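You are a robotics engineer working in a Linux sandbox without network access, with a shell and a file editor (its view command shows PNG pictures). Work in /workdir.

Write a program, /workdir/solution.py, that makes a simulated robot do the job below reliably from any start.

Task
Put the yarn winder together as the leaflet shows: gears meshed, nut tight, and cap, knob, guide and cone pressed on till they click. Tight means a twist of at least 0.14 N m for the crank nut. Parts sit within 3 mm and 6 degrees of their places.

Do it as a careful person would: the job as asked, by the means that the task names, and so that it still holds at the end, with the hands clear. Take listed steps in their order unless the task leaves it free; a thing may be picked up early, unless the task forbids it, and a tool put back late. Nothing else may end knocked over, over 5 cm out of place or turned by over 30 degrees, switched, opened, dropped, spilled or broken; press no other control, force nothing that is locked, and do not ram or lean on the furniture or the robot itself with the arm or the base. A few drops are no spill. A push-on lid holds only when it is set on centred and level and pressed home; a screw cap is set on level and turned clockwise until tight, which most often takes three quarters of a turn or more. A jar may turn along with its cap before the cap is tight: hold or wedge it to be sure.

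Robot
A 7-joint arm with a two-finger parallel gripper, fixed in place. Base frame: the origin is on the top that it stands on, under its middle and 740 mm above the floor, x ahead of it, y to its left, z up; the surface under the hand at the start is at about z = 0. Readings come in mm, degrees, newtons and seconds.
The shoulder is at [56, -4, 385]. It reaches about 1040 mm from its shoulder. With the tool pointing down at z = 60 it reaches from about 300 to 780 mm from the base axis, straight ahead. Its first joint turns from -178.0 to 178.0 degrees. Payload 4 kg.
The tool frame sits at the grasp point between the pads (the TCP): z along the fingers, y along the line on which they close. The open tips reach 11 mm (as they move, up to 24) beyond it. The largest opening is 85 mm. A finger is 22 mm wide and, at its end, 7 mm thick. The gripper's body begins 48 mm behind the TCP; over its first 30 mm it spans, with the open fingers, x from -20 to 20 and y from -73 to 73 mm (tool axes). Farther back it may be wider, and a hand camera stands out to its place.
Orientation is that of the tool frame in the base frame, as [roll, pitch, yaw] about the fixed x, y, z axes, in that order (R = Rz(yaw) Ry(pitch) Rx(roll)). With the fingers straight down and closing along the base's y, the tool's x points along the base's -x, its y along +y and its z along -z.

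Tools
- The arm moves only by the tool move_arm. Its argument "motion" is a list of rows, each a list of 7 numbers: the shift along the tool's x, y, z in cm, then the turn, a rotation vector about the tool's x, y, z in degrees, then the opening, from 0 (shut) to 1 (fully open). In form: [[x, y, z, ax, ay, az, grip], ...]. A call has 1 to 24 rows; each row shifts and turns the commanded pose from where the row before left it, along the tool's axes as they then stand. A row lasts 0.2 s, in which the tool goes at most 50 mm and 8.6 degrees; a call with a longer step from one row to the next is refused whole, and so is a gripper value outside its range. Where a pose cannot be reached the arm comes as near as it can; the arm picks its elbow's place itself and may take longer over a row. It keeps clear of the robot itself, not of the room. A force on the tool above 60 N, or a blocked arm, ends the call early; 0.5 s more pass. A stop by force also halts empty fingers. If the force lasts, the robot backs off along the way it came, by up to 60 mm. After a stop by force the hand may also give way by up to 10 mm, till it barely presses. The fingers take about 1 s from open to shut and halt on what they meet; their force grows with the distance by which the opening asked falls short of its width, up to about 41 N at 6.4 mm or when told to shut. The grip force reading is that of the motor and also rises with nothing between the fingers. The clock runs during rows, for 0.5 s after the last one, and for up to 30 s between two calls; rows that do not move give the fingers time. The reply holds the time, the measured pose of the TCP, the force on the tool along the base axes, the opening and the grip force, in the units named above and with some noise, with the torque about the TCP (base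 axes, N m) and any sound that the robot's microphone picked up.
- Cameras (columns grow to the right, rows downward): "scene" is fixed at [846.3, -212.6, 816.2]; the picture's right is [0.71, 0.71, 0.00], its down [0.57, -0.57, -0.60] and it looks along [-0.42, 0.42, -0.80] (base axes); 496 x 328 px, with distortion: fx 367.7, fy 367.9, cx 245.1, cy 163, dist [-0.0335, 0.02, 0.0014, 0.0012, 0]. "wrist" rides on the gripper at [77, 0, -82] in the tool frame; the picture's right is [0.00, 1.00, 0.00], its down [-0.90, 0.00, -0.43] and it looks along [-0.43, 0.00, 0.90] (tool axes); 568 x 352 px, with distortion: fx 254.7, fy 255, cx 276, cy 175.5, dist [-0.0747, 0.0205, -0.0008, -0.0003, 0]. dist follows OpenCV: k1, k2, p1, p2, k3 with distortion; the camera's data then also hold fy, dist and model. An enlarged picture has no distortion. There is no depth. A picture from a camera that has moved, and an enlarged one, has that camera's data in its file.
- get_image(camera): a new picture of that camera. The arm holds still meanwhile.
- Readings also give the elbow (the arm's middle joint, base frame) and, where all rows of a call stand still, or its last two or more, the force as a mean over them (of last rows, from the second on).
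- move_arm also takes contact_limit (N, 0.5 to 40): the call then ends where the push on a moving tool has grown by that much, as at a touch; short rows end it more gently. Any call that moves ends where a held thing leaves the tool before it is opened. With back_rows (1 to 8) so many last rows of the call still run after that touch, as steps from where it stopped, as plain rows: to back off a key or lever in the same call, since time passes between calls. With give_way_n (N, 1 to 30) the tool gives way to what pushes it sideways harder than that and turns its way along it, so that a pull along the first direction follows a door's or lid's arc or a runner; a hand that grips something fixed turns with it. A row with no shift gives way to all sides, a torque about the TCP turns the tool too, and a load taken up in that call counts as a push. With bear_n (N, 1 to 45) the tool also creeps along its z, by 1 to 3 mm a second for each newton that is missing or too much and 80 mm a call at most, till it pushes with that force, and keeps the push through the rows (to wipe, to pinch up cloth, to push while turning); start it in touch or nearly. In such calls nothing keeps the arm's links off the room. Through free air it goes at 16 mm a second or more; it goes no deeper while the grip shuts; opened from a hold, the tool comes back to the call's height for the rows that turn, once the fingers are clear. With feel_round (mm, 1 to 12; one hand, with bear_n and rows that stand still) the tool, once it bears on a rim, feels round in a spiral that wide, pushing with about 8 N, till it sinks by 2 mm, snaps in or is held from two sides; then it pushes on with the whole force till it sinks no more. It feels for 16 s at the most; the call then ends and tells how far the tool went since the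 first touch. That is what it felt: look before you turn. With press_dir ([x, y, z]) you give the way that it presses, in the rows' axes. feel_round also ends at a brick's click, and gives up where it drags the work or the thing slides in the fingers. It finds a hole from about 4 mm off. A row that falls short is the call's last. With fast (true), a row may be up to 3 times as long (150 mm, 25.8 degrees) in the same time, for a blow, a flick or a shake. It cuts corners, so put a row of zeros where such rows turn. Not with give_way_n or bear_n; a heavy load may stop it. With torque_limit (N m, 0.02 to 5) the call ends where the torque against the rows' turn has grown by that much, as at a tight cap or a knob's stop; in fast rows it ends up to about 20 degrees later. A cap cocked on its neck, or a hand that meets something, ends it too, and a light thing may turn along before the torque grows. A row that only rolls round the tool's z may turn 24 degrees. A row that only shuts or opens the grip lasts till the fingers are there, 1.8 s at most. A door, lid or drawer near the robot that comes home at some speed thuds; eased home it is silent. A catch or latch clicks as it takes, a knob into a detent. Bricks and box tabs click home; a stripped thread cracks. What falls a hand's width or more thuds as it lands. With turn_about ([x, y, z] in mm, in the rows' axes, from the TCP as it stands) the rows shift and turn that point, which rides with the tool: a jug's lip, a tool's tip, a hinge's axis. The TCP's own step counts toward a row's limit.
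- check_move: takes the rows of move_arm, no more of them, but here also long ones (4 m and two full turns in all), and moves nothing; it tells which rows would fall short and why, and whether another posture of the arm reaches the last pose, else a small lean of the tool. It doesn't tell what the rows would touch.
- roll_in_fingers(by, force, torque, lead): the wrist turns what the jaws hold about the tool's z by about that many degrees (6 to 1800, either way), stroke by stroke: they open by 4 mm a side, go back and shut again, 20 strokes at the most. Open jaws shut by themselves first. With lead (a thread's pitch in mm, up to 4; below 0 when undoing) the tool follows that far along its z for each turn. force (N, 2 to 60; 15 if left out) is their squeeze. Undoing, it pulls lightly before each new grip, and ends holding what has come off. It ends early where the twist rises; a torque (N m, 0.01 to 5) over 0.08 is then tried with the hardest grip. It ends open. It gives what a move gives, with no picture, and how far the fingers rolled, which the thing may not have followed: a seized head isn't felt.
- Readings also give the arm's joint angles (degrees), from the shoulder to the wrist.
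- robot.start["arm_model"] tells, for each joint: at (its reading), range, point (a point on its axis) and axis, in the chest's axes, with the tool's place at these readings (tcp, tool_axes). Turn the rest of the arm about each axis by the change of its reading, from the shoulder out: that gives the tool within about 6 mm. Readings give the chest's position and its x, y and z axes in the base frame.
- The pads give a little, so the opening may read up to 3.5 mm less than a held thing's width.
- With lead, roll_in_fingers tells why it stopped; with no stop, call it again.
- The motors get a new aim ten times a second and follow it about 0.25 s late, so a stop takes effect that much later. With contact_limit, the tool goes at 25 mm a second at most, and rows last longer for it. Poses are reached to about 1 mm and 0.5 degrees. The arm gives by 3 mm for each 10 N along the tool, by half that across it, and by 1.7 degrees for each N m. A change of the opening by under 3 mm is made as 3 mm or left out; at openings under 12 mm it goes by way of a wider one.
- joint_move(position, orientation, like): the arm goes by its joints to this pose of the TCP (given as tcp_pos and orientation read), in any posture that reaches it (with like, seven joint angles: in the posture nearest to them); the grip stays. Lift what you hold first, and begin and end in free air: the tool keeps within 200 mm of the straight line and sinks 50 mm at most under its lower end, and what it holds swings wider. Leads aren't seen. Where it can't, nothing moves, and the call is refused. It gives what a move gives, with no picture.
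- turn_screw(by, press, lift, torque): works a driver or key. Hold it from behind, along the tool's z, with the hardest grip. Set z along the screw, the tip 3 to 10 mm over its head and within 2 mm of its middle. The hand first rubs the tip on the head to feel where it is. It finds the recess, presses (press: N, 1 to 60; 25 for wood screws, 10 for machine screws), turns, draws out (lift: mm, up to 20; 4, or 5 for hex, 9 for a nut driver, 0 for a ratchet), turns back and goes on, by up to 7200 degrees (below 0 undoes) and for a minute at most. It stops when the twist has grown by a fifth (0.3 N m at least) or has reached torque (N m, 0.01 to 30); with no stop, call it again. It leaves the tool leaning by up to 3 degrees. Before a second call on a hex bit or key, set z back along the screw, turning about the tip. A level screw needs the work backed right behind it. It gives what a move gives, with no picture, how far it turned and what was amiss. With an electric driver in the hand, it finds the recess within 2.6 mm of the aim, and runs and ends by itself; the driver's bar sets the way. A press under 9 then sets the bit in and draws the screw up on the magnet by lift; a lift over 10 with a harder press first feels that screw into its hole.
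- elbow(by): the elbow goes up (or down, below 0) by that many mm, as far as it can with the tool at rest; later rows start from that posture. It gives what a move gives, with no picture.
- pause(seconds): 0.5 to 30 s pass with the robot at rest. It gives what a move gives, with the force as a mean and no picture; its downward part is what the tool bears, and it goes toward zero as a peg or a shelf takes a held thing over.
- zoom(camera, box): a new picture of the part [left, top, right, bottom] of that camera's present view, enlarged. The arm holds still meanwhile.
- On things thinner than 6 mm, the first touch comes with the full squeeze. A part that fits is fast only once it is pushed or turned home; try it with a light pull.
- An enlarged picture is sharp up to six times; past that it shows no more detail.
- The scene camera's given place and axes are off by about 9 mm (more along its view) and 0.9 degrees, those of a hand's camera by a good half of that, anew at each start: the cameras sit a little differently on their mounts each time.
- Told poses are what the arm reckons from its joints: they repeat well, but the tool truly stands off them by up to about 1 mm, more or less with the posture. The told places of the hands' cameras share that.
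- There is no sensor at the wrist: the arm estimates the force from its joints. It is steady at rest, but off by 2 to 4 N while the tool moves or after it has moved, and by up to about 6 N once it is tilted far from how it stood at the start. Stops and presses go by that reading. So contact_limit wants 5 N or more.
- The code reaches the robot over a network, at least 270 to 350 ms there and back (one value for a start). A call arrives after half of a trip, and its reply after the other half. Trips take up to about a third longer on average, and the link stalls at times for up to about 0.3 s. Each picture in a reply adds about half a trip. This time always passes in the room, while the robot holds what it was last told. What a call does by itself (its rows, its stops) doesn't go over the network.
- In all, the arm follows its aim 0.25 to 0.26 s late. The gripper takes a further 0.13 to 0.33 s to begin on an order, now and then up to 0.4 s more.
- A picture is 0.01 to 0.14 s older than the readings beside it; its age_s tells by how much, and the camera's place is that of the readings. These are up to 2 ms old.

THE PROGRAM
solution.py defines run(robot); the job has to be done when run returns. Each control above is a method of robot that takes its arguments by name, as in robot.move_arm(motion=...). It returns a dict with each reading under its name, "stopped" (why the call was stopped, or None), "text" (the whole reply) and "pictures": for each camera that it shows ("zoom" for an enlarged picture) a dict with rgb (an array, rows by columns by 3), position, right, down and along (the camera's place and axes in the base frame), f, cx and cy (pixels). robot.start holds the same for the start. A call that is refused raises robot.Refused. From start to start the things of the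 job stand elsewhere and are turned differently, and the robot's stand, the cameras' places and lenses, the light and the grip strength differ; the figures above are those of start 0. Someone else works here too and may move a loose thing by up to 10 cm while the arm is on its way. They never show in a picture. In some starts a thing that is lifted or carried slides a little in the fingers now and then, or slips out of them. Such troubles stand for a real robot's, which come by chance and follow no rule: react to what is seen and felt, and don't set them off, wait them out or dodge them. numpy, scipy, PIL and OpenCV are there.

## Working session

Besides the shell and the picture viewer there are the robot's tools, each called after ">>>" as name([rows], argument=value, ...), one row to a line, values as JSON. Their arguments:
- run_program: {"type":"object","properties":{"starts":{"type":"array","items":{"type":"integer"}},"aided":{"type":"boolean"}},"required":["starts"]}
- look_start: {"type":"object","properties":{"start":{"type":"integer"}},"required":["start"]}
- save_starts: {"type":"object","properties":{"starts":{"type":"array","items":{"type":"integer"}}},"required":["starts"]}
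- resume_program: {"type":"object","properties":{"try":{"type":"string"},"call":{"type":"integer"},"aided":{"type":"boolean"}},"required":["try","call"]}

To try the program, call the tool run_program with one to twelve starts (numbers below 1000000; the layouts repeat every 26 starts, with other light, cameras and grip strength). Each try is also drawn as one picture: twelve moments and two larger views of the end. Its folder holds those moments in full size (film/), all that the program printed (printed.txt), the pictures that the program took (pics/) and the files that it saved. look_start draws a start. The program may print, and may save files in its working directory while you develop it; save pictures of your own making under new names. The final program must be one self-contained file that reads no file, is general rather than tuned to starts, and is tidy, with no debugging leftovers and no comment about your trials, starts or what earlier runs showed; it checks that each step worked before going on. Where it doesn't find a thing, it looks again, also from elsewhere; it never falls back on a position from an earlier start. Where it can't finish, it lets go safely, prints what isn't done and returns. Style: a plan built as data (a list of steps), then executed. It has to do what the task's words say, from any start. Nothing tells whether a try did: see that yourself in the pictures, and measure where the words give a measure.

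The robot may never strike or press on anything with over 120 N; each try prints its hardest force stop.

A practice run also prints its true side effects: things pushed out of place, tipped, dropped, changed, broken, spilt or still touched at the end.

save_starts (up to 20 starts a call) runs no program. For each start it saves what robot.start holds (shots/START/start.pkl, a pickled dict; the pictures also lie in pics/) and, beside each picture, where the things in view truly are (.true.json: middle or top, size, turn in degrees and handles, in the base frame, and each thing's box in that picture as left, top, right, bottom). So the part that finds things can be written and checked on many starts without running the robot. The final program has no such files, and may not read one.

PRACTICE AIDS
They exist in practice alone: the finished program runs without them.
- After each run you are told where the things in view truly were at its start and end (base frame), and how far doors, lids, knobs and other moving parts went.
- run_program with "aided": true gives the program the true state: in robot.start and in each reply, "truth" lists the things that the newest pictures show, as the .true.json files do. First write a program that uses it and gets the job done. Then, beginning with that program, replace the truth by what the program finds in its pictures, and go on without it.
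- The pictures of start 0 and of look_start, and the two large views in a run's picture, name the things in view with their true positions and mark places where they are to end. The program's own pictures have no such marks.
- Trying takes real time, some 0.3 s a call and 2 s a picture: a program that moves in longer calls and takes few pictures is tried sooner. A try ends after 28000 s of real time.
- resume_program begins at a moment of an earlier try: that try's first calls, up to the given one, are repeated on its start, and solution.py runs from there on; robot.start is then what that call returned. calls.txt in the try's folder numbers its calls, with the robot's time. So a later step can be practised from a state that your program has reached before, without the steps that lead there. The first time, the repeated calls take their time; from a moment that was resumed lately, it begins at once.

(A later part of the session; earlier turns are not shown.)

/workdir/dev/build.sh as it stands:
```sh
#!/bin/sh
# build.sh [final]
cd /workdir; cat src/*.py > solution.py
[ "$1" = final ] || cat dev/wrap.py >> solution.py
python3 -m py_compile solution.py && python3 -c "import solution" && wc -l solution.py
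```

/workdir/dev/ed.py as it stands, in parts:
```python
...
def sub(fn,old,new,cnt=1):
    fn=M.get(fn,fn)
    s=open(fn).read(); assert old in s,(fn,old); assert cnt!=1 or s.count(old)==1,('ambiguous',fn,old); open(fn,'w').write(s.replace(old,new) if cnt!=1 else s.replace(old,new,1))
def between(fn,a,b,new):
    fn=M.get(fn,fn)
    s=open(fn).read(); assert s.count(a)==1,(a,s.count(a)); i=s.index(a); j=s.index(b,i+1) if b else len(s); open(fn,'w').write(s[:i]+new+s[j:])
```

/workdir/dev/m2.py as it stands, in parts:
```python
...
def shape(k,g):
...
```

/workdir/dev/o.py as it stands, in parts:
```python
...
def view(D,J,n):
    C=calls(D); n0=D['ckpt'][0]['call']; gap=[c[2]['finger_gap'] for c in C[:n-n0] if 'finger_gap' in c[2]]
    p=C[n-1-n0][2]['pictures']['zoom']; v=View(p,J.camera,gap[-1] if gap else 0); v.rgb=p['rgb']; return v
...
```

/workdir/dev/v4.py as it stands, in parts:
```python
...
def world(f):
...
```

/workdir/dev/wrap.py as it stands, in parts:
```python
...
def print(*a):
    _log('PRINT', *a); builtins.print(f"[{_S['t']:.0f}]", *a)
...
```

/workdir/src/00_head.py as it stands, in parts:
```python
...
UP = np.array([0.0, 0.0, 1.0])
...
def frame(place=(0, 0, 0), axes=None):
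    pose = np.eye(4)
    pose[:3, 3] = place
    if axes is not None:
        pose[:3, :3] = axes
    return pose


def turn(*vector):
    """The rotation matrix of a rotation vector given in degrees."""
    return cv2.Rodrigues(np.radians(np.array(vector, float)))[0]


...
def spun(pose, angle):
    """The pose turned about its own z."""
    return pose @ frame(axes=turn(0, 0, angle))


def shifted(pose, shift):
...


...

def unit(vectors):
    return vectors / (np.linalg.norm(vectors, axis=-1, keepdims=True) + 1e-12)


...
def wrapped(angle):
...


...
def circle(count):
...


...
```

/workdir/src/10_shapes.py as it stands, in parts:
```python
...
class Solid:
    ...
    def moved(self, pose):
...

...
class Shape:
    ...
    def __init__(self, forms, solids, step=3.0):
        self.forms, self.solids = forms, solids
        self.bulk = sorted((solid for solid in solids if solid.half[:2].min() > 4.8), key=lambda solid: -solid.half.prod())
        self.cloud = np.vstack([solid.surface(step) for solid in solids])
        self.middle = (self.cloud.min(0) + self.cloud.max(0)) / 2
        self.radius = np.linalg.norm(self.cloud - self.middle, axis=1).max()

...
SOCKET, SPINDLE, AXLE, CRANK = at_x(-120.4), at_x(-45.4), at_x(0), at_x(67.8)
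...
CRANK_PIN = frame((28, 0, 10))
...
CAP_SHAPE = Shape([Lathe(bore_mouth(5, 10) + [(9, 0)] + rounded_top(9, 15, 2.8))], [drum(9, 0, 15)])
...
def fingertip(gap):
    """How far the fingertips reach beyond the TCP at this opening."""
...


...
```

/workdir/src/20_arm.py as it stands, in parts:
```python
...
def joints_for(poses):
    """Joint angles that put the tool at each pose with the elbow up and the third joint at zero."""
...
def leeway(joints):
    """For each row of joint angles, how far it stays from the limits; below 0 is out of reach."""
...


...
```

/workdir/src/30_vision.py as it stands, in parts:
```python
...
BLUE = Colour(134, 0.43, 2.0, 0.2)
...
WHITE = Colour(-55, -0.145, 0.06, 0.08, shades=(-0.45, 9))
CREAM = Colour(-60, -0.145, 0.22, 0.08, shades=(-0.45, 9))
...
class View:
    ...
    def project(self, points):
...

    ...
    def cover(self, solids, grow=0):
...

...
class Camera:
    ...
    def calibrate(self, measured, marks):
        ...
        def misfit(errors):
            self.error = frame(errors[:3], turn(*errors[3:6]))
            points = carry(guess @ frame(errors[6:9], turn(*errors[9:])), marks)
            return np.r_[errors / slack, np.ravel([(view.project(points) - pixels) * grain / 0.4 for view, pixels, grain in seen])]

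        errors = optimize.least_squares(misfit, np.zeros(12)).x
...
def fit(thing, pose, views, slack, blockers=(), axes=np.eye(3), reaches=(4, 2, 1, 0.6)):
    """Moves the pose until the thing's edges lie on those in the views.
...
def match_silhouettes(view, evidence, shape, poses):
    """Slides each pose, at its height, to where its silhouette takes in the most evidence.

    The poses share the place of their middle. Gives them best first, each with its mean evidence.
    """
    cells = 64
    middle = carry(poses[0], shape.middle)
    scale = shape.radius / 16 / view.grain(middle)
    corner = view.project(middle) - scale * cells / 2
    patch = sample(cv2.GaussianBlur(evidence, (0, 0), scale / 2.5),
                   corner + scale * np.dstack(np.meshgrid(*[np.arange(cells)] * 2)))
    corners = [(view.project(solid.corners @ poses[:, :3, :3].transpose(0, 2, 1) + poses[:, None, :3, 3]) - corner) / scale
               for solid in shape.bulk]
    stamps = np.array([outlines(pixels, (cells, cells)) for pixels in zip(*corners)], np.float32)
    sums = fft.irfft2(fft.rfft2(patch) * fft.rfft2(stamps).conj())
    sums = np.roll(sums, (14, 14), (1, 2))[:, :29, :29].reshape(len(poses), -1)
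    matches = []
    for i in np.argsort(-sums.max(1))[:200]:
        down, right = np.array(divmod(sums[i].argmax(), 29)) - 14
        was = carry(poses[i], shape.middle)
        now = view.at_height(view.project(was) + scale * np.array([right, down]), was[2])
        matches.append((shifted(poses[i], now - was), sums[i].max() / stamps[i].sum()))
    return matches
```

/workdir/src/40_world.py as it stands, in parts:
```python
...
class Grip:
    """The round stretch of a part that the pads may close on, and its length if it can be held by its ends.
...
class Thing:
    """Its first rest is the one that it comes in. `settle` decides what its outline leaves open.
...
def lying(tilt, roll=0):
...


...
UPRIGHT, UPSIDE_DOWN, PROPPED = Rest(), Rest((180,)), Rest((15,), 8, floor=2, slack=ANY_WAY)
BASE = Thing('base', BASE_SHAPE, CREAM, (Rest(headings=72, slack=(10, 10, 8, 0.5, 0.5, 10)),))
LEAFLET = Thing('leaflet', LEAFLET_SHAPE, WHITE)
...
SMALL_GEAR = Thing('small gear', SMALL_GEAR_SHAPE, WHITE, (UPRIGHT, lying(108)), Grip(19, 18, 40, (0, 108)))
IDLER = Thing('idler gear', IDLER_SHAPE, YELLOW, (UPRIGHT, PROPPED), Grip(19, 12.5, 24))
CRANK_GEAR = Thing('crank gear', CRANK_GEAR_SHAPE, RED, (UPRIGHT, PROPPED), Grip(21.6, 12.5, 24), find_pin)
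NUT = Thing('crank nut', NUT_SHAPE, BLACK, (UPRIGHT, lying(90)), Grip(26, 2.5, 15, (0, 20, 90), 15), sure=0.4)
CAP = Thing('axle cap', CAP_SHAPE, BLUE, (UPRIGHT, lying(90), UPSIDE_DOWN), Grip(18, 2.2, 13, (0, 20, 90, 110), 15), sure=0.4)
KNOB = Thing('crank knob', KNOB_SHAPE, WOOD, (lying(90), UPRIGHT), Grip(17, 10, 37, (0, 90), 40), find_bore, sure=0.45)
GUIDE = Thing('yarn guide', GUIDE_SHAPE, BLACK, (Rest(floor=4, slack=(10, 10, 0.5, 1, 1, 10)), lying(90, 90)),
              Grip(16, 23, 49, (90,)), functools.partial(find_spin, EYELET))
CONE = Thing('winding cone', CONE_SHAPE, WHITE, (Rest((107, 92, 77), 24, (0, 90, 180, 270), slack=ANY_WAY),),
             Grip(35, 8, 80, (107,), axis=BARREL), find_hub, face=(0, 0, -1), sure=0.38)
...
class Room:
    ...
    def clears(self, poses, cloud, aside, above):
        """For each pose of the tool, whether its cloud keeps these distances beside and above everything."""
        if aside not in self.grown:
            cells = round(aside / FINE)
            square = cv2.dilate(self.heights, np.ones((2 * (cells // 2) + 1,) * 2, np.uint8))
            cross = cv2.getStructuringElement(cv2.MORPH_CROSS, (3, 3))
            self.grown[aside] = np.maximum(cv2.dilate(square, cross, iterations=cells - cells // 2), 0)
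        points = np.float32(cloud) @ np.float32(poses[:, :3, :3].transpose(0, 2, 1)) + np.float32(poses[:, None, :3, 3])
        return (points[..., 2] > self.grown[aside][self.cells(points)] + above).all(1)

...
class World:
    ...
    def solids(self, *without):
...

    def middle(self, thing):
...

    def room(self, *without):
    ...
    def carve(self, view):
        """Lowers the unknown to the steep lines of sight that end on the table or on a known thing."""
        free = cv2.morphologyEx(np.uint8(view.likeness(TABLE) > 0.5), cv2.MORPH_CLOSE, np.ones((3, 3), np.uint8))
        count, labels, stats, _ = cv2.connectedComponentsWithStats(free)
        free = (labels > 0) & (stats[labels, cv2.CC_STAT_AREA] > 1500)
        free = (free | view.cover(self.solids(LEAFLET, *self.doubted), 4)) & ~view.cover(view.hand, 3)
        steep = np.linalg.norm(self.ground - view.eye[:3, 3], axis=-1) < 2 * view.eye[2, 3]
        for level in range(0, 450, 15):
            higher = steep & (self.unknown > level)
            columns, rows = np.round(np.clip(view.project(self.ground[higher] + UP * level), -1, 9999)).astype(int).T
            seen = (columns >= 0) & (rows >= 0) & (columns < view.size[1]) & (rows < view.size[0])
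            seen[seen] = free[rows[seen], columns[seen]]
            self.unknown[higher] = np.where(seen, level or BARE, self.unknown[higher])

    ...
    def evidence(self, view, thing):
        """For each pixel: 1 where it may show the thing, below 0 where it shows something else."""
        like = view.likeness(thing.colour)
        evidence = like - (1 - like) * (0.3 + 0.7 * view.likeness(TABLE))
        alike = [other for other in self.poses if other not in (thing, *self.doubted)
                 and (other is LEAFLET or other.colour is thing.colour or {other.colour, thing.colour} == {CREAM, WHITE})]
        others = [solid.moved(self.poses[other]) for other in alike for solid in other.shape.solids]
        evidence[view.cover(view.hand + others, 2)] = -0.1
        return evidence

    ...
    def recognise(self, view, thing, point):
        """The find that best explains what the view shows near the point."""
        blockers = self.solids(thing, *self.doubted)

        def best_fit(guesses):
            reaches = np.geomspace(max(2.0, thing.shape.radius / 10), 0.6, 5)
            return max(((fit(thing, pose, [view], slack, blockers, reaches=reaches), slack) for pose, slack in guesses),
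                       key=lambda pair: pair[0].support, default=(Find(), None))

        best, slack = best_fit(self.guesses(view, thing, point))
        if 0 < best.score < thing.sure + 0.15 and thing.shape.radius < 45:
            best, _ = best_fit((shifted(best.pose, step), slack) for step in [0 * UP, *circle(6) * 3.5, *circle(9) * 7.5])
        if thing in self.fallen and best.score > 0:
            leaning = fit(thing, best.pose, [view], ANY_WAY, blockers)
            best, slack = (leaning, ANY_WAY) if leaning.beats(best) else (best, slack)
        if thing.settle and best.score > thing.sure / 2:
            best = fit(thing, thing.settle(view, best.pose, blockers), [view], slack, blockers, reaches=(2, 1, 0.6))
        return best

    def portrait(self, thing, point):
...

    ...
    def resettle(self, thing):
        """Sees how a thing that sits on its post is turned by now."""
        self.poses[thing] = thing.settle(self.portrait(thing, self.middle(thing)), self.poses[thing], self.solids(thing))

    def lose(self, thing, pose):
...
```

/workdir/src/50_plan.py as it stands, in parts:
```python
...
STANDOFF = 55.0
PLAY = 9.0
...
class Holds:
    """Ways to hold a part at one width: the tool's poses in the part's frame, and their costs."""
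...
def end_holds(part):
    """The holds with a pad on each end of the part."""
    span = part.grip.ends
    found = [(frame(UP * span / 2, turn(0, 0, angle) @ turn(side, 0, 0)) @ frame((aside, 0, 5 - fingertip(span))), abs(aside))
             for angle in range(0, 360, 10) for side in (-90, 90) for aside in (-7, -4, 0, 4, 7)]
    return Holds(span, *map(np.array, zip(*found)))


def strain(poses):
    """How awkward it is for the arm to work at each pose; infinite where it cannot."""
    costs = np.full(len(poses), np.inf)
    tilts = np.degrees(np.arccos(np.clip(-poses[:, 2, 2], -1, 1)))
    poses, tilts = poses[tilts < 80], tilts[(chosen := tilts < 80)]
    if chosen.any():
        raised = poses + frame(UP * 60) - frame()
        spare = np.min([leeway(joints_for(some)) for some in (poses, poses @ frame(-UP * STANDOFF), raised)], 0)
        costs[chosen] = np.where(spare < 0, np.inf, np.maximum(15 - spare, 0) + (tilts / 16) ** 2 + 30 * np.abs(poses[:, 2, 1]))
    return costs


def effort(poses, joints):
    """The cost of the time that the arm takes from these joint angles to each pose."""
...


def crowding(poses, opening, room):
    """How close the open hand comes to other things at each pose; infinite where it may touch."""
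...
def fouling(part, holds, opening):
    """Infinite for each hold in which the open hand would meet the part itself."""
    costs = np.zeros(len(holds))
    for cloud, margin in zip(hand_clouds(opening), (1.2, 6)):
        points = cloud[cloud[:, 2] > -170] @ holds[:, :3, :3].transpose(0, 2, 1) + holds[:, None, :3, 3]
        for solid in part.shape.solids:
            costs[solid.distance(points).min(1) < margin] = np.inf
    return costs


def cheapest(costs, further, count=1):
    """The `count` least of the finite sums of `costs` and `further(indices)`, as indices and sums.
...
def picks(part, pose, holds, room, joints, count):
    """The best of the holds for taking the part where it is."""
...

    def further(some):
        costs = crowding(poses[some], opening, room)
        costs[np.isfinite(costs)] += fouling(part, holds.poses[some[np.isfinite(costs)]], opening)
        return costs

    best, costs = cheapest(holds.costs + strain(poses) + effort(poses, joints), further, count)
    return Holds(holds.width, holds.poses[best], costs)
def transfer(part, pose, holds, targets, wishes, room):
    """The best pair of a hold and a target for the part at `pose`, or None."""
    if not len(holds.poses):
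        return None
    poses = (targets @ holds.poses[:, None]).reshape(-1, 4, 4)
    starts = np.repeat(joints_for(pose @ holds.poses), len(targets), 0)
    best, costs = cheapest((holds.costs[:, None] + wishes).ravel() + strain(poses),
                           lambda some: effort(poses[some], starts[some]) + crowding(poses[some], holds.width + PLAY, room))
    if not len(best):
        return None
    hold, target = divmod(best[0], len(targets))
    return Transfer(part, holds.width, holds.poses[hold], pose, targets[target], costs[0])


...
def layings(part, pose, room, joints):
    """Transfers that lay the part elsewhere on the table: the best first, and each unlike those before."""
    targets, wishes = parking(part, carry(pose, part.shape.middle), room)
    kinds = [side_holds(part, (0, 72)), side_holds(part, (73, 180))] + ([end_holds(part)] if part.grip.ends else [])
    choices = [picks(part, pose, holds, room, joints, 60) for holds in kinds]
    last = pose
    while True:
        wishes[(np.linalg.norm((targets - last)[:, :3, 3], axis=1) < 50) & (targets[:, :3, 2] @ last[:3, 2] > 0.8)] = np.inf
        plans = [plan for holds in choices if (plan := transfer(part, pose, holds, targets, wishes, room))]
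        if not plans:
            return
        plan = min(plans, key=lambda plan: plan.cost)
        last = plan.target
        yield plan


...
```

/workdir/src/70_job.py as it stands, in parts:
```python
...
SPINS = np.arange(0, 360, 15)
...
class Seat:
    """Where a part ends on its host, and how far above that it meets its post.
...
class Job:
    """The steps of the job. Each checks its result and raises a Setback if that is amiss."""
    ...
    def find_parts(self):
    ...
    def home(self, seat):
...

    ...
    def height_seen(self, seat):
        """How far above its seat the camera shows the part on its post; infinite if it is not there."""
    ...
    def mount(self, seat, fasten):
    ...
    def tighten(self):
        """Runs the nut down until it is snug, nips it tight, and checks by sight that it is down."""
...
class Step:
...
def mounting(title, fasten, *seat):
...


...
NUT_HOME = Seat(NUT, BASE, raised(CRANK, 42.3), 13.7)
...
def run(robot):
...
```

```bash
cd /workdir && cat src/70_job.py; cat dev/wrap.py
```

```text
# ------------------------------------------------------------------------------------------ job

SPINS = np.arange(0, 360, 15)
NUT_PITCH, SNUG_TWIST, TIGHT_TWIST = 1.0, 0.2, 0.28
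HARDEST_PUSH = 36
ATTEMPTS = 6
EASY, HOPELESS = 80, 1000


@dataclass(frozen=True, eq=False)
class Seat:
    """Where a part ends on its host, and how far above that it meets its post.

    `slants` bounds the hand's slant from the part's axis; `wishes` prices the part's SPINS.
    """
    part: Thing
    host: Thing
    place: np.ndarray
    entry: float
    slants: tuple = (0, 0)
    wishes: np.ndarray = field(default_factory=lambda: np.zeros(len(SPINS)))


class Job:
    """The steps of the job. Each checks its result and raises a Setback if that is amiss."""

    def __init__(self, robot):
        self.hand = Hand(robot)
        self.arm, self.camera, self.world = self.hand.arm, self.hand.camera, self.hand.world
        self.setbacks = 0

    @property
    def variation(self):
        """An angle by which to look from elsewhere after a setback."""
        return (0, 20, -20)[self.setbacks % 3]

    def survey(self):
        """Looks over the whole table from high up and finds the base."""
        arm, world = self.arm, self.world
        foot = SHOULDER * (1, 1, 0)
        out = (arm.pose[:3, 3] - foot) * (1, 1, 0)
        high = shifted(arm.aim, UP * max(0, 400 - arm.aim[2, 3]))
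        arm.opening = 0.0
        arm.go(high, shifted(high, -unit(out) * max(0, length(out) - 430)))
        spin, side = math.copysign(160, arm.joints[6]), math.copysign(1, out[1])
        views = []
        for bearing in side * (np.array([50, 0, -50]) + self.variation):
            lookout = frame(foot + turn(0, 0, bearing) @ (370, 0, 500), turn(0, 0, bearing + spin) @ DOWN)
            self.hand.swing(joints_for(lookout)[0])
            views.append(self.camera.wide())
        world.views += views
        self.camera.balance(views)
        find = max((world.recognise(view, BASE, point) for view in views for point in world.sightings(view, BASE)[:2]),
                   key=lambda find: find.score, default=Find())
        if find.score < 0.22:
            raise Setback('the base is nowhere to be seen')
        world.map_out(find.pose)

    def calibrate(self):
        """Measures the base from three sides, and with that how the camera truly sits on the hand."""
        world, camera, sides = self.world, self.camera, []
        for spin in np.array([110, 0, -110]) * math.copysign(1, self.arm.joints[6]) + self.variation:
            def wish(backs, joints):
                return np.abs(joints[:, 6] - spin) + 60 * np.abs(backs[:, 2] - 0.85)

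            self.hand.look_at(world.middle(BASE), 270, wish, BASE)
            world.views.append(camera.wide())
            find = world.recognise(world.views[-1], BASE, world.middle(BASE))
            if find.score > BASE.sure / 2:
                views = [camera.close(carry(find.pose, (x, 0, 25)), 60) for x in (-95, -10, 75)]
                find = fit(BASE, find.pose, views, (10, 10, 10, 1, 1, 3), reaches=(3, 2, 1, 0.6, 0.6))
                if find.score > BASE.sure:
                    sides.append((views, find.pose))
        if len(sides) < 3:
            raise Setback('the base could not be measured from all sides')
        for _ in range(3):
            base, misfit = camera.calibrate([(views[1], pose) for views, pose in sides], LANDMARKS)
            sides = [(views, fit(BASE, base, views, (1.5, 1.5, 1.5, 0.2, 0.2, 0.3), reaches=(2, 1, 0.6, 0.6)).pose)
                     for views, _ in sides]
        if misfit > 1:
            camera.error = frame()
            raise Setback('the views of the base disagree')
        world.map_out(base)

    def find_parts(self):
        self.world.glance()
        if GUIDE in self.world.doubted:
            with contextlib.suppress(Setback):
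                self.hand.seek(BLOCK)
        for thing in LOOSE:
            if thing.grip:
                self.hand.seek(thing)

    def clear_base(self, *spared):
        """Sets aside the parts that lie on the base or against it, as far as they can be taken."""
        world = self.world
        for part in LOOSE:
            if part.grip and part in world.poses and part not in (*world.fixed, *spared):
                feet = carry(inverse(world.poses[BASE]) @ world.poses[part], part.shape.cloud) * (1, 1, 0)
                if PLATE.distance(feet).min() < 8:
                    self.hand.set_aside(part)

    def home(self, seat):
        return self.world.poses[seat.host] @ seat.place

    def seating(self, seat, pose, room):
        """The best transfer of the part from the pose to its seat, or None."""
        targets = np.array([spun(self.home(seat), spin) for spin in SPINS])
        holds = picks(seat.part, pose, side_holds(seat.part, seat.slants), room, self.arm.joints, 300)
        return transfer(seat.part, pose, holds, targets, seat.wishes, room)

    def prospect(self, seat, pose, room):
        """The cost of seating the part from the pose. If that cannot be done, it is a help that it can be stood up."""
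        plan = self.seating(seat, pose, room)
        if plan:
            return plan.cost
        holds = picks(seat.part, pose, side_holds(seat.part, (0, 54)), room, self.arm.joints, 1)
        return HOPELESS + holds.costs.min(initial=HOPELESS)

    def detour(self, seat, pose, room):
        """The transfer that lays the part where its prospect is best, and that prospect."""
        best, least = None, math.inf
        for plan in itertools.islice(layings(seat.part, pose, room, self.arm.joints), 12):
            cost = self.prospect(seat, plan.target, room)
            if cost < least:
                best, least = plan, cost
            if least < EASY:
                break
        return best, least

    def choose_transfer(self, seat):
        """Plans how to bring the part to its seat; first moves it, or what hems it in, if that helps."""
        hand, world, part = self.hand, self.world, seat.part
        for attempt in range(5):
            hand.inspect(part)
            pose, room = world.poses[part], world.room(part)
            plan = self.seating(seat, pose, room)
            if plan and (attempt or plan.cost < EASY):
                return plan
            detour, onward = self.detour(seat, pose, room)
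            if plan and plan.cost < onward + 25:
                return plan
            if detour:
                hand.lay(detour)
            elif attempt and (neighbour := world.nearest_part(part, 60 + 40 * self.setbacks)):
                hand.set_aside(neighbour)
        raise Setback(f'there is no way to take the {part.name}')

    def height(self, seat):
        """How far the load is above its seat."""
        return self.hand.load_pose[2, 3] - self.home(seat)[2, 3]

    def thread(self, seat, target):
        """Lowers the load on to its post, feeling for the hole if need be. Gives the force read in free air."""
        hand, arm = self.hand, self.arm
        for search in (4, 8):
            hand.hover(target, seat.entry + 7)
            idle = arm.force
            arm.feel(shifted(target, -UP * 1.5) @ hand.load.hold, 8)
            hand.check_way(False)
            if self.height(seat) > seat.entry - 4:
                arm.creep([], 10, idle, feel_round=search)
                hand.check_way(False)
            if self.height(seat) < seat.entry - 4:
                return idle
            hand.lift(HOVER)
        raise Setback(f'the {seat.part.name} does not go on to its post')

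    def height_seen(self, seat):
        """How far above its seat the camera shows the part on its post; infinite if it is not there."""
        world, home = self.world, self.home(seat)
        pose = spun(home, heading(home[:3, :3].T @ world.poses[seat.part][:3, 0]))
        view = world.portrait(seat.part, carry(pose, seat.part.shape.middle))
        find = max((fit(seat.part, shifted(pose, UP * rise), [view], (0.5, 0.5, 4, 0.5, 0.5, 4), world.solids(seat.part))
                    for rise in np.arange(0, seat.entry, 6)), key=lambda find: find.support)
        return find.pose[2, 3] - home[2, 3] if find.score > seat.part.sure / 2 else math.inf

    def release(self, seat, idle):
        """Lets go of the part, and checks by feel and by sight that it is down on its seat."""
        felt = self.height(seat)
        self.hand.let_go(idle)
        seen = self.height_seen(seat)
        if seen > 5 or min(seen, felt) > 2:
            self.world.lose(seat.part, self.world.poses[seat.part])
            raise Setback(f'the {seat.part.name} is not down on its seat')

    def mesh(self, seat, idle):
        """Turns a gear to and fro under a light push until its teeth drop between those of its neighbour."""
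        hand, arm = self.hand, self.arm
        for angle in (8, -16, 20, -24, 28, -32):
            if self.height(seat) < 1.5:
                break
            gear = arm.aim @ inverse(hand.load.hold)
            arm.creep([pose @ hand.load.hold for pose in line(gear, spun(gear, angle), swing=2)], 6, idle)
            hand.check_way(False)
            arm.feel(shifted(arm.aim, -UP * (self.height(seat) + 1.5)), 8)
        if self.height(seat) > 6:
            hand.lift(seat.entry)
            raise Setback(f'the {seat.part.name} does not mesh')
        self.release(seat, idle)

    def press(self, seat, idle):
        """Presses harder and harder until the part clicks, and lets go."""
        for _ in range(20):
            push = (self.arm.force - idle)[2]
            if self.arm.clicks or push > HARDEST_PUSH or self.height(seat) < -8:
                break
            self.arm.bear(push + 12, idle)
        if not self.arm.clicks:
            self.hand.lift(seat.entry + HOVER)
            raise Setback(f'the {seat.part.name} does not click')
        self.hand.let_go(idle)

    def mount(self, seat, fasten):
        hand, world = self.hand, self.world
        self.clear_base(seat.part)
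        if seat.host is not BASE:
            hand.look_anew(seat.host, world.middle(seat.host), NEAR)
            world.resettle(seat.host)
        plan = self.choose_transfer(seat)
        hand.take(plan)
        self.arm.clicks = 0
        fasten(self, seat, self.thread(seat, plan.target))
        world.fixed.add(seat.part)

    def tighten(self):
        """Runs the nut down until it is snug, nips it tight, and checks by sight that it is down."""
        hand, arm, world = self.hand, self.arm, self.world
        width = NUT.grip.width
        poses = np.array([frame(UP * (6 + fingertip(width)), turn(0, 0, spin) @ DOWN) for spin in SPINS])
        room = world.room(NUT)
        costs = sum(crowding(world.poses[NUT] @ poses @ spun(frame(), back), width + PLAY, room) for back in (45, 90, 135))
        costs = costs + 0.2 * np.abs(joints_for(world.poses[NUT] @ poses)[:, 6] - 90)
        holds = picks(NUT, world.poses[NUT], Holds(width, poses, costs), room, arm.joints, 1)
        if not len(holds.poses):
            raise Setback('the nut cannot be reached from above')
        hand.approach(NUT, width, holds.poses[0])
        for _ in range(6):
            is_tight = arm.screw(900, SNUG_TWIST, NUT_PITCH)
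            if 'stopped' in arm.text:
                break
        if is_tight:
            arm.screw(30, TIGHT_TWIST, NUT_PITCH)
        arm.jaws(width + PLAY)
        hand.withdraw()
        seen = self.height_seen(NUT_HOME)
        if seen < math.inf:
            world.poses[NUT] = shifted(self.home(NUT_HOME), UP * max(seen, 0))
        if not is_tight or seen > 3:
            raise Setback('the nut is not tight')

    def stand_clear(self):
        """Leaves what may still be in the fingers, and draws the hand well back from the winder."""
        for leave in (self.hand.park_load, self.hand.lower_load):
            with contextlib.suppress(Setback):
                if self.hand.load:
                    leave()
        with contextlib.suppress(Setback):
            if BASE in self.world.poses:
                self.hand.look_anew(BASE, self.world.middle(BASE), 380)

    def attempt(self, step):
        """Does the step, again and again if it meets setbacks. Tells whether it is done."""
        self.setbacks = 0
        while self.setbacks < ATTEMPTS:
            try:
                if self.hand.load:
                    self.hand.park_load()
                step.action(self, *step.arguments)
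                return True
            except Setback as setback:
                print(f'{step.title}: {setback}')
                self.world.snags.append(self.hand.goal)
                self.setbacks += 1
        return False


@dataclass(frozen=True)
class Step:
    title: str
    action: callable
    arguments: tuple = ()


def mounting(title, fasten, *seat):
    return Step(title, Job.mount, (Seat(*seat), fasten))


def raised(pose, height):
    return pose @ frame(UP * height)


NUT_HOME = Seat(NUT, BASE, raised(CRANK, 42.3), 13.7)

PLAN = [
    Step('survey the table', Job.survey),
    Step('calibrate the camera', Job.calibrate),
    Step('find the parts', Job.find_parts),
    mounting('put on the small gear', Job.mesh, SMALL_GEAR, BASE, raised(SPINDLE, 18), 32, (0, 72)),
    mounting('mesh the idler gear', Job.mesh, IDLER, BASE, raised(AXLE, 18), 34.5),
    mounting('mesh the crank gear', Job.mesh, CRANK_GEAR, BASE, raised(CRANK, 18), 38, (0, 0), 0.2 * np.abs(wrapped(SPINS + 45))),
    mounting('put on the nut', Job.release, NUT, BASE, raised(CRANK, 48.7), 7.3, (0, 45)),
    Step('tighten the nut', Job.tighten),
    mounting('press on the cap', Job.press, CAP, BASE, raised(AXLE, 43.2), 9.3, (0, 45)),
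    mounting('press on the knob', Job.press, KNOB, CRANK_GEAR, CRANK_PIN, 16, (0, 72)),
    mounting('press in the guide', Job.press, GUIDE, BASE, raised(SOCKET, 16.7), 19.3, (54, 80), np.where(SPINS % 180, 0, SPINS / 9 - 50)),
    mounting('press on the cone', Job.press, CONE, BASE, raised(SPINDLE, 58), 14, (0, 90)),
]


def run(robot):
    job = Job(robot)
    for done, step in enumerate(PLAN):
        if not job.attempt(step):
            print('Not done:', ', '.join(step.title for step in PLAN[done:]))
            break
    job.stand_clear()


# ---- dev wrapper: logging only
import pickle, time, traceback
np.set_printoptions(suppress=True, linewidth=200, precision=1)
_S = dict(t=0.0, n=0, truth={}, calls=[], fits=[], cpu=time.process_time())
_KNOWN = ('time_s', 'tcp_pos', 'orientation', 'force:', 'torque', 'finger_gap', 'grip_force', 'joint angles', 'elbow', 'joints allow', 'chest', 'mean')
import builtins
_LINES = []
def _log(*a):
    _LINES.append(' '.join([f"[{_S['t']:6.1f} #{_S['n']}]", *map(str, a)]))
def print(*a):
    _log('PRINT', *a); builtins.print(f"[{_S['t']:.0f}]", *a)
def _wrap(cls, name, before=None, after=None):
    old = getattr(cls, name)
    def new(self, *a, **k):
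        if before: before(self, *a, **k)
        r = old(self, *a, **k)
        if after: after(self, r, *a, **k)
        return r
    setattr(cls, name, new)
def _call(self, r, control, **k):
    _S['n'] += 1
    _S['t'] = r.get('time_s', _S['t'])
    for t in r.get('truth', None) or []: _S['truth'][t['name']] = t
    _S['calls'].append((control, k, {a: b for a, b in r.items()}))
    if control != 'zoom':
        extra = [l[:110] for l in r['text'].split('\n') if not l.startswith(_KNOWN)]
        opts = {a: b for a, b in k.items() if a not in ('motion', 'position', 'orientation', 'like', 'press_dir')}
        _log('   ', control[:5], len(k.get('motion', [])), opts or '', self.pose[:3, 3], f'tilt {angle_between(self.pose[:3, 2], -UP):.0f}', 'F', self.force, 'g', self.gap,
             self.joints.round().astype(int) if control[0] == 'j' else '', extra or '')
_wrap(Arm, 'call', after=_call)
_old_call = Arm.call
def _call2(self, control, **k):
    try: return _old_call(self, control, **k)
    except Setback as e:
        _S['calls'].append((control, k, str(e))); _log('REFUSED', e); raise
Arm.call = _call2
def _desc(thing, find):
    if find.pose is None: return 'none'
    m = carry(find.pose, thing.shape.middle); t = _S['truth'].get(thing.name)
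    return f"s={find.score:.2f} sup={find.support:.0f} at {m} tilt {angle_between(find.pose[:3, 2], UP):.1f} " + (f"err {m - t['centre']} ttilt {t['tilt']}" if t else '')
def _rec(self, r, view, thing, point):
    _log('recognise', thing.name, np.array(point), _desc(thing, r)); _S['fits'].append((view.n, thing.name, r.pose, r.score, view.camera.error))
_wrap(World, 'recognise', after=_rec)
def _mea(self, r, thing, pose, slack):
    d = carry(r.pose, thing.shape.middle) - carry(pose, thing.shape.middle)
    _log('measure', thing.name, _desc(thing, r), 'moved', d.round(2).tolist(), turn_of(r.pose[:3, :3] @ pose[:3, :3].T))
    _S['fits'].append((_S['n'], thing.name, r.pose, r.score, self.camera.error))
_wrap(World, 'measure', after=_mea)
_wrap(Camera, 'take', after=lambda s, v, c: setattr(v, 'n', _S['n']))
_wrap(Camera, 'calibrate', after=lambda s, r, m, k: _log('calib', s.error[:3, 3], turn_of(s.error[:3, :3]).round(2).tolist(), 'base', r[0][:3, 3], round(heading(r[0][:3, 0]), 2), round(r[1], 2)))
_wrap(Hand, 'take', before=lambda s, p: _log('TAKE', p.part.name, f'cost {p.cost:.0f} width {p.width} tilts {angle_between((s.world.poses[p.part] @ p.hold)[:3, 2], -UP):.0f} {angle_between((p.target @ p.hold)[:3, 2], -UP):.0f} to', p.target[:3, 3], 'hold', p.hold[:3, 3]))
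_wrap(Hand, 'inspect', before=lambda s, t: _log('inspect', t.name))
_wrap(Hand, 'look_anew', before=lambda s, t, p, d: _log('look for', t.name, p, d))
_wrap(Hand, 'let_go', before=lambda s, i: _log('let go at', s.load_pose[:3, 3], 'in base', carry(inverse(s.world.poses[BASE]), s.load_pose[:3, 3])))
_wrap(Job, 'height_seen', after=lambda s, r, seat: _log('SEEN', seat.part.name, round(r, 1), _S['truth'].get(seat.part.name, {}).get('centre')))
_wrap(Job, 'thread', after=lambda s, r, seat, t: _log('threaded', round(s.height(seat), 1), 'off', (s.hand.load_pose - t)[:2, 3]))
_wrap(Job, 'attempt', before=lambda s, st: _log('=====', st.title, f"cpu {time.process_time() - _S['cpu']:.0f}"))
_BY = {t.name: t for t in (*LOOSE, BASE, LEAFLET)}
_S['ckpt'] = []
def _ckpt(job, step):
    w = job.world; nm = lambda c: [t.name for t in c]
    _S['ckpt'].append(dict(title=step.title, call=_S['n'], poses={t.name: p.copy() for t, p in w.poses.items()}, unknown=w.unknown.astype(np.float16), doubted=nm(w.doubted), fallen=nm(w.fallen), fixed=nm(w.fixed),
        last={t.name: p for t, p in w.last_known.items()}, error=job.camera.error, grey=job.camera.grey, opening=job.arm.opening, aim=job.arm.aim,
        cam={k: getattr(job.camera, k) for k in ('place', 'lens', 'distortion', 'size')}, readings={k: v for k, v in _S.get('last', {}).items() if k != 'pictures'}))
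_wrap(Job, 'attempt', before=_ckpt)
_LIMIT = 1400
def _guard(self, control, **k):
    if _S['t'] - _S.setdefault('t_step', 0) > 330 or _S['t'] > _LIMIT: raise RuntimeError('dev time limit')
_wrap(Arm, 'call', before=_guard)
_wrap(Job, 'attempt', before=lambda s, st: _S.update(t_step=_S['t'] or _S['start'].get('time_s', 0)))
def _keep(self, r): _S['last'] = r
_wrap(Arm, 'note', before=_keep)
def _restore(robot, C):
    global PLAN
    def cam_init(self, arm):
        self.arm = arm; self.error = C['error']; self.grey = C['grey']; self.__dict__.update(C['cam'])
    Camera.__init__ = cam_init
    old_arm = Arm.__init__
    def arm_init(self, robot):
        self.robot = robot; self.clicks = 0; self.note(C['readings']); self.opening = C['opening']; self.aim = C.get('aim', self.pose)
    Arm.__init__ = arm_init
    def job_init(job, r, robot):
        w = job.world; w.poses = {_BY[n]: p for n, p in C['poses'].items()}; w.unknown = C['unknown'].astype(np.float32)
        for k in ('doubted', 'fallen', 'fixed'): setattr(w, k, {_BY[n] for n in C[k]})
        w.last_known = {_BY[n]: p for n, p in C['last'].items()}
    _wrap(Job, '__init__', after=job_init)
    PLAN = PLAN[[s.title for s in PLAN].index(C['title']):]
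    _S['n'] = C['call']
_RESUME = None
_STOP = None
_run = run
def run(robot):
    _S['start'] = dict(robot.start)
    global PLAN
    if _RESUME:
        import base64, zlib
        _restore(robot, pickle.loads(zlib.decompress(base64.b64decode(_RESUME))))
    if _STOP: PLAN = PLAN[:[_STOP in s.title for s in PLAN].index(True) + 1]
    try: _run(robot)
    except Exception: print(traceback.format_exc())
    _log('END', f"cpu {time.process_time() - _S['cpu']:.0f}")
    builtins.print('END', round(_S['t']))
    open('log.txt', 'w').write('\n'.join(_LINES) + '\n')
    pickle.dump(_S, open('log.pkl', 'wb'))
```

```bash
cd /workdir && awk 'length > 120 {print FILENAME": "FNR": "length}' src/*.py; cat src/*.py > /tmp/all.py; python3 -m pyflakes /tmp/all.py 2>&1 | head; python3 - <<'E'
import ast,re
s=open('/tmp/all.py').read()
t=ast.parse(s)
names=set()
for n in ast.walk(t):
    if isinstance(n,(ast.FunctionDef,ast.ClassDef)): names.add(n.name)
    if isinstance(n,ast.Name) and isinstance(n.ctx,ast.Store): names.add(n.id)
    if isinstance(n,ast.Attribute) and isinstance(n.ctx,ast.Store): names.add(n.attr)
    if isinstance(n,ast.arg): names.add(n.arg)
for k in sorted(names):
    if len(re.findall(r'\b'+re.escape(k)+r'\b',s))<2: print('once:',k)
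# unused locals
for f in ast.walk(t):
    if isinstance(f,ast.FunctionDef):
        st={n.id for n in ast.walk(f) if isinstance(n,ast.Name) and isinstance(n.ctx,ast.Store)}|{a.arg for a in f.args.args}
        ld={n.id for n in ast.walk(f) if isinstance(n,ast.Name) and isinstance(n.ctx,ast.Load)}
        u=st-ld-{'_','self'}
        if u: print(f.name,u)
E
cat dev/ed.py; cat dev/chk.py
```

```text
src/10_shapes.py: 141: 123
src/30_vision.py: 160: 131
src/30_vision.py: 257: 123
src/40_world.py: 105: 126
src/40_world.py: 243: 122
src/40_world.py: 311: 122
src/40_world.py: 339: 121
src/50_plan.py: 53: 126
src/50_plan.py: 66: 128
src/50_plan.py: 147: 124
src/50_plan.py: 181: 124
src/70_job.py: 176: 121
src/70_job.py: 234: 123
src/70_job.py: 303: 130
src/70_job.py: 308: 139
python3.13: No module named pyflakes
once: run
find_bore {'blockers'}
carve {'count'}
wish {'joints'}
M={'H':'src/00_head.py','S':'src/10_shapes.py','A':'src/20_arm.py','V':'src/30_vision.py','W':'src/40_world.py','P':'src/50_plan.py','N':'src/60_hand.py','J':'src/70_job.py','D':'dev/wrap.py'}
def sub(fn,old,new,cnt=1):
    fn=M.get(fn,fn)
    s=open(fn).read(); assert old in s,(fn,old); assert cnt!=1 or s.count(old)==1,('ambiguous',fn,old); open(fn,'w').write(s.replace(old,new) if cnt!=1 else s.replace(old,new,1))
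def between(fn,a,b,new):
    fn=M.get(fn,fn)
    s=open(fn).read(); assert s.count(a)==1,(a,s.count(a)); i=s.index(a); j=s.index(b,i+1) if b else len(s); open(fn,'w').write(s[:i]+new+s[j:])
import sys,glob,pickle,re,numpy as np
for f in sorted(glob.glob(f'runs/{sys.argv[1]}_*/log.pkl')):
    D=pickle.load(open(f,'rb')); C=[c for c in D['calls'] if not isinstance(c[2],str)]
    heard=[(round(c[2].get('time_s',0)),l[6:].strip()) for c in C for l in c[2]['text'].split('\n') if l.startswith('heard')]
    odd=[l for c in C for l in c[2]['text'].split('\n') if re.search('hardest|trunk|crack|out of reach',l)]
    tw=[c[2]['torque'][2] for c in C if c[0]=='roll_in_fingers']; twt=[l for c in C if c[0]=='roll_in_fingers' for l in c[2]['text'].split('\n') if 'twist' in l]
    F=max(np.linalg.norm(c[2]['force']) for c in C if 'force' in c[2])
    print(f.split('/')[1],heard,'rolls',len(tw),len(twt),'Fmax',round(F),'refused',len(D['calls'])-len(C),'feel',sum('feel_round' in c[1] for c in C),odd[:3])
```

```bash
cd /workdir && cp -r src /tmp/src_before_tidy && python3 - <<'E'
import sys; sys.path.insert(0,'dev')
from ed import *
sub('S',"""        self.bulk = sorted((solid for solid in solids if solid.half[:2].min() > 4.8), key=lambda solid: -solid.half.prod())
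""","""        self.bulk = [solid for solid in solids if solid.half[:2].min() > 4.8]
        self.bulk.sort(key=lambda solid: -solid.half.prod())
""")
sub('V',"""            return np.r_[errors / slack, np.ravel([(view.project(points) - pixels) * grain / 0.4 for view, pixels, grain in seen])]
""","""            offsets = [(view.project(points) - pixels) * grain for view, pixels, grain in seen]
            return np.r_[errors / slack, np.ravel(offsets) / 0.4]
""")
sub('V',"""    corners = [(view.project(solid.corners @ poses[:, :3, :3].transpose(0, 2, 1) + poses[:, None, :3, 3]) - corner) / scale
               for solid in shape.bulk]
""","""    corners = [(view.project(carry_each(poses, solid.corners)) - corner) / scale for solid in shape.bulk]
""")
sub('H',"""def unit(vectors):""","""def carry_each(poses, points):
    return points @ poses[:, :3, :3].transpose(0, 2, 1) + poses[:, None, :3, 3]


def unit(vectors):""")
sub('W',"""        points = np.float32(cloud) @ np.float32(poses[:, :3, :3].transpose(0, 2, 1)) + np.float32(poses[:, None, :3, 3])
""","""        points = carry_each(np.float32(poses), np.float32(cloud))
""")
sub('P',"""        points = cloud[cloud[:, 2] > -170] @ holds[:, :3, :3].transpose(0, 2, 1) + holds[:, None, :3, 3]
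""","""        points = carry_each(holds, cloud[cloud[:, 2] > -170])
""")
sub('W',"""CAP = Thing('axle cap', CAP_SHAPE, BLUE, (UPRIGHT, lying(90), UPSIDE_DOWN), Grip(18, 2.2, 13, (0, 20, 90, 110), 15), sure=0.4)
""","""CAP = Thing('axle cap', CAP_SHAPE, BLUE, (UPRIGHT, lying(90), UPSIDE_DOWN),
            Grip(18, 2.2, 13, (0, 20, 90, 110), 15), sure=0.4)
""")
sub('W',"""        alike = [other for other in self.poses if other not in (thing, *self.doubted)
                 and (other is LEAFLET or other.colour is thing.colour or {other.colour, thing.colour} == {CREAM, WHITE})]
        others = [solid.moved(self.poses[other]) for other in alike for solid in other.shape.solids]
        evidence[view.cover(view.hand + others, 2)] = -0.1
""","""        shades = (CREAM, WHITE) if thing.colour in (CREAM, WHITE) else (thing.colour,)
        unlike = [other for other in self.poses if other is not LEAFLET and other.colour not in shades]
        evidence[view.cover(view.hand + self.solids(thing, *unlike, *self.doubted), 2)] = -0.1
""")
sub('W',"""            best, _ = best_fit((shifted(best.pose, step), slack) for step in [0 * UP, *circle(6) * 3.5, *circle(9) * 7.5])
""","""            steps = [0 * UP, *circle(6) * 3.5, *circle(9) * 7.5]
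            best, _ = best_fit((shifted(best.pose, step), slack) for step in steps)
""")
sub('W',"""        self.poses[thing] = thing.settle(self.portrait(thing, self.middle(thing)), self.poses[thing], self.solids(thing))
""","""        view = self.portrait(thing, self.middle(thing))
        self.poses[thing] = thing.settle(view, self.poses[thing], self.solids(thing))
""")
sub('W',"""        count, labels, stats, _ = cv2""","""        _, labels, stats, _ = cv2""")
sub('P',"""    found = [(frame(UP * span / 2, turn(0, 0, angle) @ turn(side, 0, 0)) @ frame((aside, 0, 5 - fingertip(span))), abs(aside))
             for angle""","""    depth = 5 - fingertip(span)
    found = [(frame(UP * span / 2, turn(0, 0, angle) @ turn(side, 0, 0)) @ frame((aside, 0, depth)), abs(aside))
             for angle""")
sub('P',"""    costs = np.full(len(poses), np.inf)
    tilts = np.degrees(np.arccos(np.clip(-poses[:, 2, 2], -1, 1)))
    poses, tilts = poses[tilts < 80], tilts[(chosen := tilts < 80)]
    if chosen.any():
        raised = poses + frame(UP * 60) - frame()
        spare = np.min([leeway(joints_for(some)) for some in (poses, poses @ frame(-UP * STANDOFF), raised)], 0)
        costs[chosen] = np.where(spare < 0, np.inf, np.maximum(15 - spare, 0) + (tilts / 16) ** 2 + 30 * np.abs(poses[:, 2, 1]))
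    return costs
""","""    tilts = np.degrees(np.arccos(np.clip(-poses[:, 2, 2], -1, 1)))
    costs = np.where(tilts < 80, (tilts / 16) ** 2 + 30 * np.abs(poses[:, 2, 1]), np.inf)
    if (tilts < 80).any():
        poses = poses[tilts < 80]
        stages = poses, poses @ frame(-UP * STANDOFF), frame(UP * 60) @ poses
        spare = np.min([leeway(joints_for(stage)) for stage in stages], 0)
        costs[tilts < 80] += np.where(spare < 0, np.inf, np.maximum(15 - spare, 0))
    return costs
""")
sub('P',"""    best, costs = cheapest((holds.costs[:, None] + wishes).ravel() + strain(poses),
                           lambda some: effort(poses[some], starts[some]) + crowding(poses[some], holds.width + PLAY, room))
""","""
    def further(some):
        return effort(poses[some], starts[some]) + crowding(poses[some], holds.width + PLAY, room)

    best, costs = cheapest((holds.costs[:, None] + wishes).ravel() + strain(poses), further)
""")
sub('P',"""        wishes[(np.linalg.norm((targets - last)[:, :3, 3], axis=1) < 50) & (targets[:, :3, 2] @ last[:3, 2] > 0.8)] = np.inf
""","""        is_near = np.linalg.norm((targets - last)[:, :3, 3], axis=1) < 50
        wishes[is_near & (targets[:, :3, 2] @ last[:3, 2] > 0.8)] = np.inf
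""")
sub('J',"""        find = max((fit(seat.part, shifted(pose, UP * rise), [view], (0.5, 0.5, 4, 0.5, 0.5, 4), world.solids(seat.part))
                    for rise""","""        slack = (0.5, 0.5, 4, 0.5, 0.5, 4)
        find = max((fit(seat.part, shifted(pose, UP * rise), [view], slack, world.solids(seat.part))
                    for rise""")
sub('J',"""        room = world.room(NUT)
        costs = sum(crowding(world.poses[NUT] @ poses @ spun(frame(), back), width + PLAY, room) for back in (45, 90, 135))
        costs = costs + 0.2 * np.abs(joints_for(world.poses[NUT] @ poses)[:, 6] - 90)
        holds = picks(NUT, world.poses[NUT], Holds(width, poses, costs), room, arm.joints, 1)
""","""        nut, room = world.poses[NUT], world.room(NUT)
        costs = sum(crowding(spun(nut @ poses, stroke), width + PLAY, room) for stroke in (45, 90, 135))
        costs = costs + 0.2 * np.abs(joints_for(nut @ poses)[:, 6] - 90)
        holds = picks(NUT, nut, Holds(width, poses, costs), room, arm.joints, 1)
""")
between('J',"def mounting(title","def run(robot):",'''def raised(pose, height):
    return pose @ frame(UP * height)


SMALL_GEAR_SEAT = Seat(SMALL_GEAR, BASE, raised(SPINDLE, 18), entry=32, slants=(0, 72))
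IDLER_SEAT = Seat(IDLER, BASE, raised(AXLE, 18), entry=34.5)
CRANK_GEAR_SEAT = Seat(CRANK_GEAR, BASE, raised(CRANK, 18), entry=38, wishes=0.2 * np.abs(wrapped(SPINS + 45)))
NUT_START = Seat(NUT, BASE, raised(CRANK, 48.7), entry=7.3, slants=(0, 45))
NUT_SEAT = Seat(NUT, BASE, raised(CRANK, 42.3), entry=13.7)
CAP_SEAT = Seat(CAP, BASE, raised(AXLE, 43.2), entry=9.3, slants=(0, 45))
KNOB_SEAT = Seat(KNOB, CRANK_GEAR, CRANK_PIN, entry=16, slants=(0, 72))
GUIDE_SEAT = Seat(GUIDE, BASE, raised(SOCKET, 16.7), entry=19.3, slants=(54, 80),
                  wishes=np.where(SPINS % 180, 0, SPINS / 9 - 50))
CONE_SEAT = Seat(CONE, BASE, raised(SPINDLE, 58), entry=14, slants=(0, 90))

PLAN = [
    Step('survey the table', Job.survey),
    Step('calibrate the camera', Job.calibrate),
    Step('find the parts', Job.find_parts),
    Step('put on the small gear', Job.mount, (SMALL_GEAR_SEAT, Job.mesh)),
    Step('mesh the idler gear', Job.mount, (IDLER_SEAT, Job.mesh)),
    Step('mesh the crank gear', Job.mount, (CRANK_GEAR_SEAT, Job.mesh)),
    Step('put on the nut', Job.mount, (NUT_START, Job.release)),
    Step('tighten the nut', Job.tighten, (NUT_SEAT,)),
    Step('press on the cap', Job.mount, (CAP_SEAT, Job.press)),
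    Step('press on the knob', Job.mount, (KNOB_SEAT, Job.press)),
    Step('press in the guide', Job.mount, (GUIDE_SEAT, Job.press)),
    Step('press on the cone', Job.mount, (CONE_SEAT, Job.press)),
]


''')
sub('J',"def tighten(self):","def tighten(self, seat):")
sub('J',"seen = self.height_seen(NUT_HOME)","seen = self.height_seen(seat)")
sub('J',"shifted(self.home(NUT_HOME), UP","shifted(self.home(seat), UP")
sub('J',"""    def mount(self, seat, fasten):
""","""    def mount(self, seat, fasten):
        \"\"\"Takes the part, lowers it on to its post, and leaves the rest to `fasten`.\"\"\"
""")
sub('J',"""    def find_parts(self):
""","""    def find_parts(self):
        \"\"\"Finds every part, so that the hand can keep clear of them all.\"\"\"
""")
E
awk 'length > 120 {print FILENAME": "FNR": "length}' src/*.py; grep -n "mounting\|NUT_HOME" dev/*.py | head; dev/build.sh
```

```text
2045 solution.py
```

```bash
cd /workdir && cat dev/v8.py | head -60; export OMP_NUM_THREADS=1; time timeout 500 python3 dev/v8.py 0 4 2>&1 | tail -20
```

```text
# synthetic layouts, offline: v8.py FROM TO  | v8.py seed,seed,
exec(open('dev/o.py').read())
import os
def tl(p): return round(angle_between(p[:3,2],-UP))
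if not os.path.exists('out/worlds.pkl'):
    WS={}
    for f in sorted(glob.glob('runs/02[234]_*/log.pkl')):
        D=pickle.load(open(f,'rb')); C=[c for c in D['ckpt'] if 'small gear' in c['title']]
        if C and len(C[0]['poses'])==11: WS[int(f.split('start')[1].split('/')[0])%26]=dict(start=D['start'],ckpt=C[:1])
    pickle.dump(WS,open('out/worlds.pkl','wb'))
WS=pickle.load(open('out/worlds.pkl','rb')); KEYS=sorted(WS)
REL={t:[inverse(w['ckpt'][0]['poses']['base'])@w['ckpt'][0]['poses'][t.name] for w in WS.values()] for t in LOOSE}
def rig(D):
    J=job_at(D,''); W=J.world; H=J.hand; A=J.arm; A.aim=A.pose; J.stat=dict(t=0,n=0,cpu=0); J.out=[]
    def swing(pose,joints): J.stat['t']+=1.5+np.abs(joints-A.joints).max()/19; J.stat['n']+=1; A.pose=A.aim=pose; A.joints=joints; return False
    def go(*poses): A.pose=A.aim=poses[-1]; A.joints=joints_for(A.pose)[0]; return False
    A.swing,A.go=swing,go; A.text=''; A.gap=99
    H.inspect=lambda t:H.look_anew(t,W.middle(t),NEAR)
    def take(p):
        J.out.append(f"{p.part.name.split()[-1][:4]}:{'R' if p.target[2,3]<10 or p.target[2,2]<.9 else ''}{p.cost:.0f}({tl(W.poses[p.part]@p.hold)},{tl(p.target@p.hold)}{'E' if p.width==40 else ''})")
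        g=W.poses[p.part]@p.hold; H.travel(g@frame(-UP*STANDOFF)); A.pose=A.aim=shifted(g,UP*24); A.joints=joints_for(A.pose)[0]; H.load=p; del W.poses[p.part]
    def put(t,h=24):
        H.travel(shifted(t,UP*h)@H.load.hold); W.poses[H.load.part]=t; A.pose=A.aim=t@H.load.hold@frame(-UP*STANDOFF); A.joints=joints_for(A.pose)[0]; H.load=None
    H.take=take; H.put_down=put
    return J
def scatter(seed):
    rng=np.random.default_rng(seed); J=rig(WS[KEYS[seed%len(KEYS)]]); W=J.world; B=W.poses[BASE]
    L=carry(inverse(B),W.ground); inside=(L[...,0]>-330)&(L[...,0]<480)&(L[...,1]>-330)&(L[...,1]<215)
    W.unknown[inside&(W.unknown<140)]=BARE
    keep=[BLOCK,GUIDE]+([CONE] if rng.uniform()<.25 else [])
    for t in LOOSE:
        if t not in keep: del W.poses[t]
    for t in LOOSE:
        if t in keep: continue
        room=W.room()
        for _ in range(999):
            r=REL[t][rng.integers(len(REL[t]))]; m=carry(r,t.shape.middle)*(1,1,0)
            p=B@frame(m+rng.normal(0,35,3)*(1,1,0),turn(0,0,rng.uniform(0,360)))@shifted(r,-m); pts=carry(p,t.shape.cloud)[::5]
            if length((p[:3,3]-SHOULDER)[:2])<900 and length((p[:3,3]-SHOULDER)[:2])>230 and (cv2.dilate(room.heights,np.ones((9,9),np.uint8))[room.cells(pts)]<0).all(): break
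        W.poses[t]=p
    return J
def mount(J,seat):
    J.clear_base(seat.part); T=J.choose_transfer(seat); J.hand.take(T); J.hand.put_down(T.target,seat.entry+15)
def one(seed):
    J=scatter(seed); W=J.world; t0=time.time()
    for st in PLAN:
        if st.action is not Job.mount: continue
        seat=st.arguments[0]; th=seat.part
        for k in range(3):
            J.setbacks=k
            try: mount(J,seat); break
            except Setback as e:
                J.out.append(f'FAIL{k}[{e}]'); W.snags.append(J.hand.goal)
                if J.hand.load: W.poses[J.hand.load.part]=J.hand.load.source; J.hand.load=None
                if k==2 and len(sys.argv)==2: cv2.imwrite('out/a.png',hmap(W.room())); print(W.middle(th),J.arm.joints); return ' '.join(J.out)
        else: W.poses[th]=J.home(seat)
        W.fixed.add(th)
    return f"{seed} {' '.join(o for o in J.out if not o.endswith('(0,0)'))} | t{J.stat['t']:.0f} {time.time()-t0:.0f}s"
if __name__=='__main__':
    from multiprocessing import Pool
0 gear:R74(18,18) nut:22(18,18) cap:36(36,36) knob:51(35,54) guid:7(54,54) cone:38(37,50) | t167 24s
1 nut:29(36,36) knob:R133(40,5E) knob:48(45,45) guid:2(54,54) cone:37(35,51) | t189 28s
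2 cap:26(18,18) knob:R101(18,18) knob:49(27,63) guid:5(54,54) cone:43(38,57) | t167 24s
3 cap:26(18,18) knob:R101(0,15E) knob:90(27,63) guid:39(54,54) cone:65(50,62) | t171 45s
real	1m18.358s
user	1m44.120s
sys	0m6.951s
```

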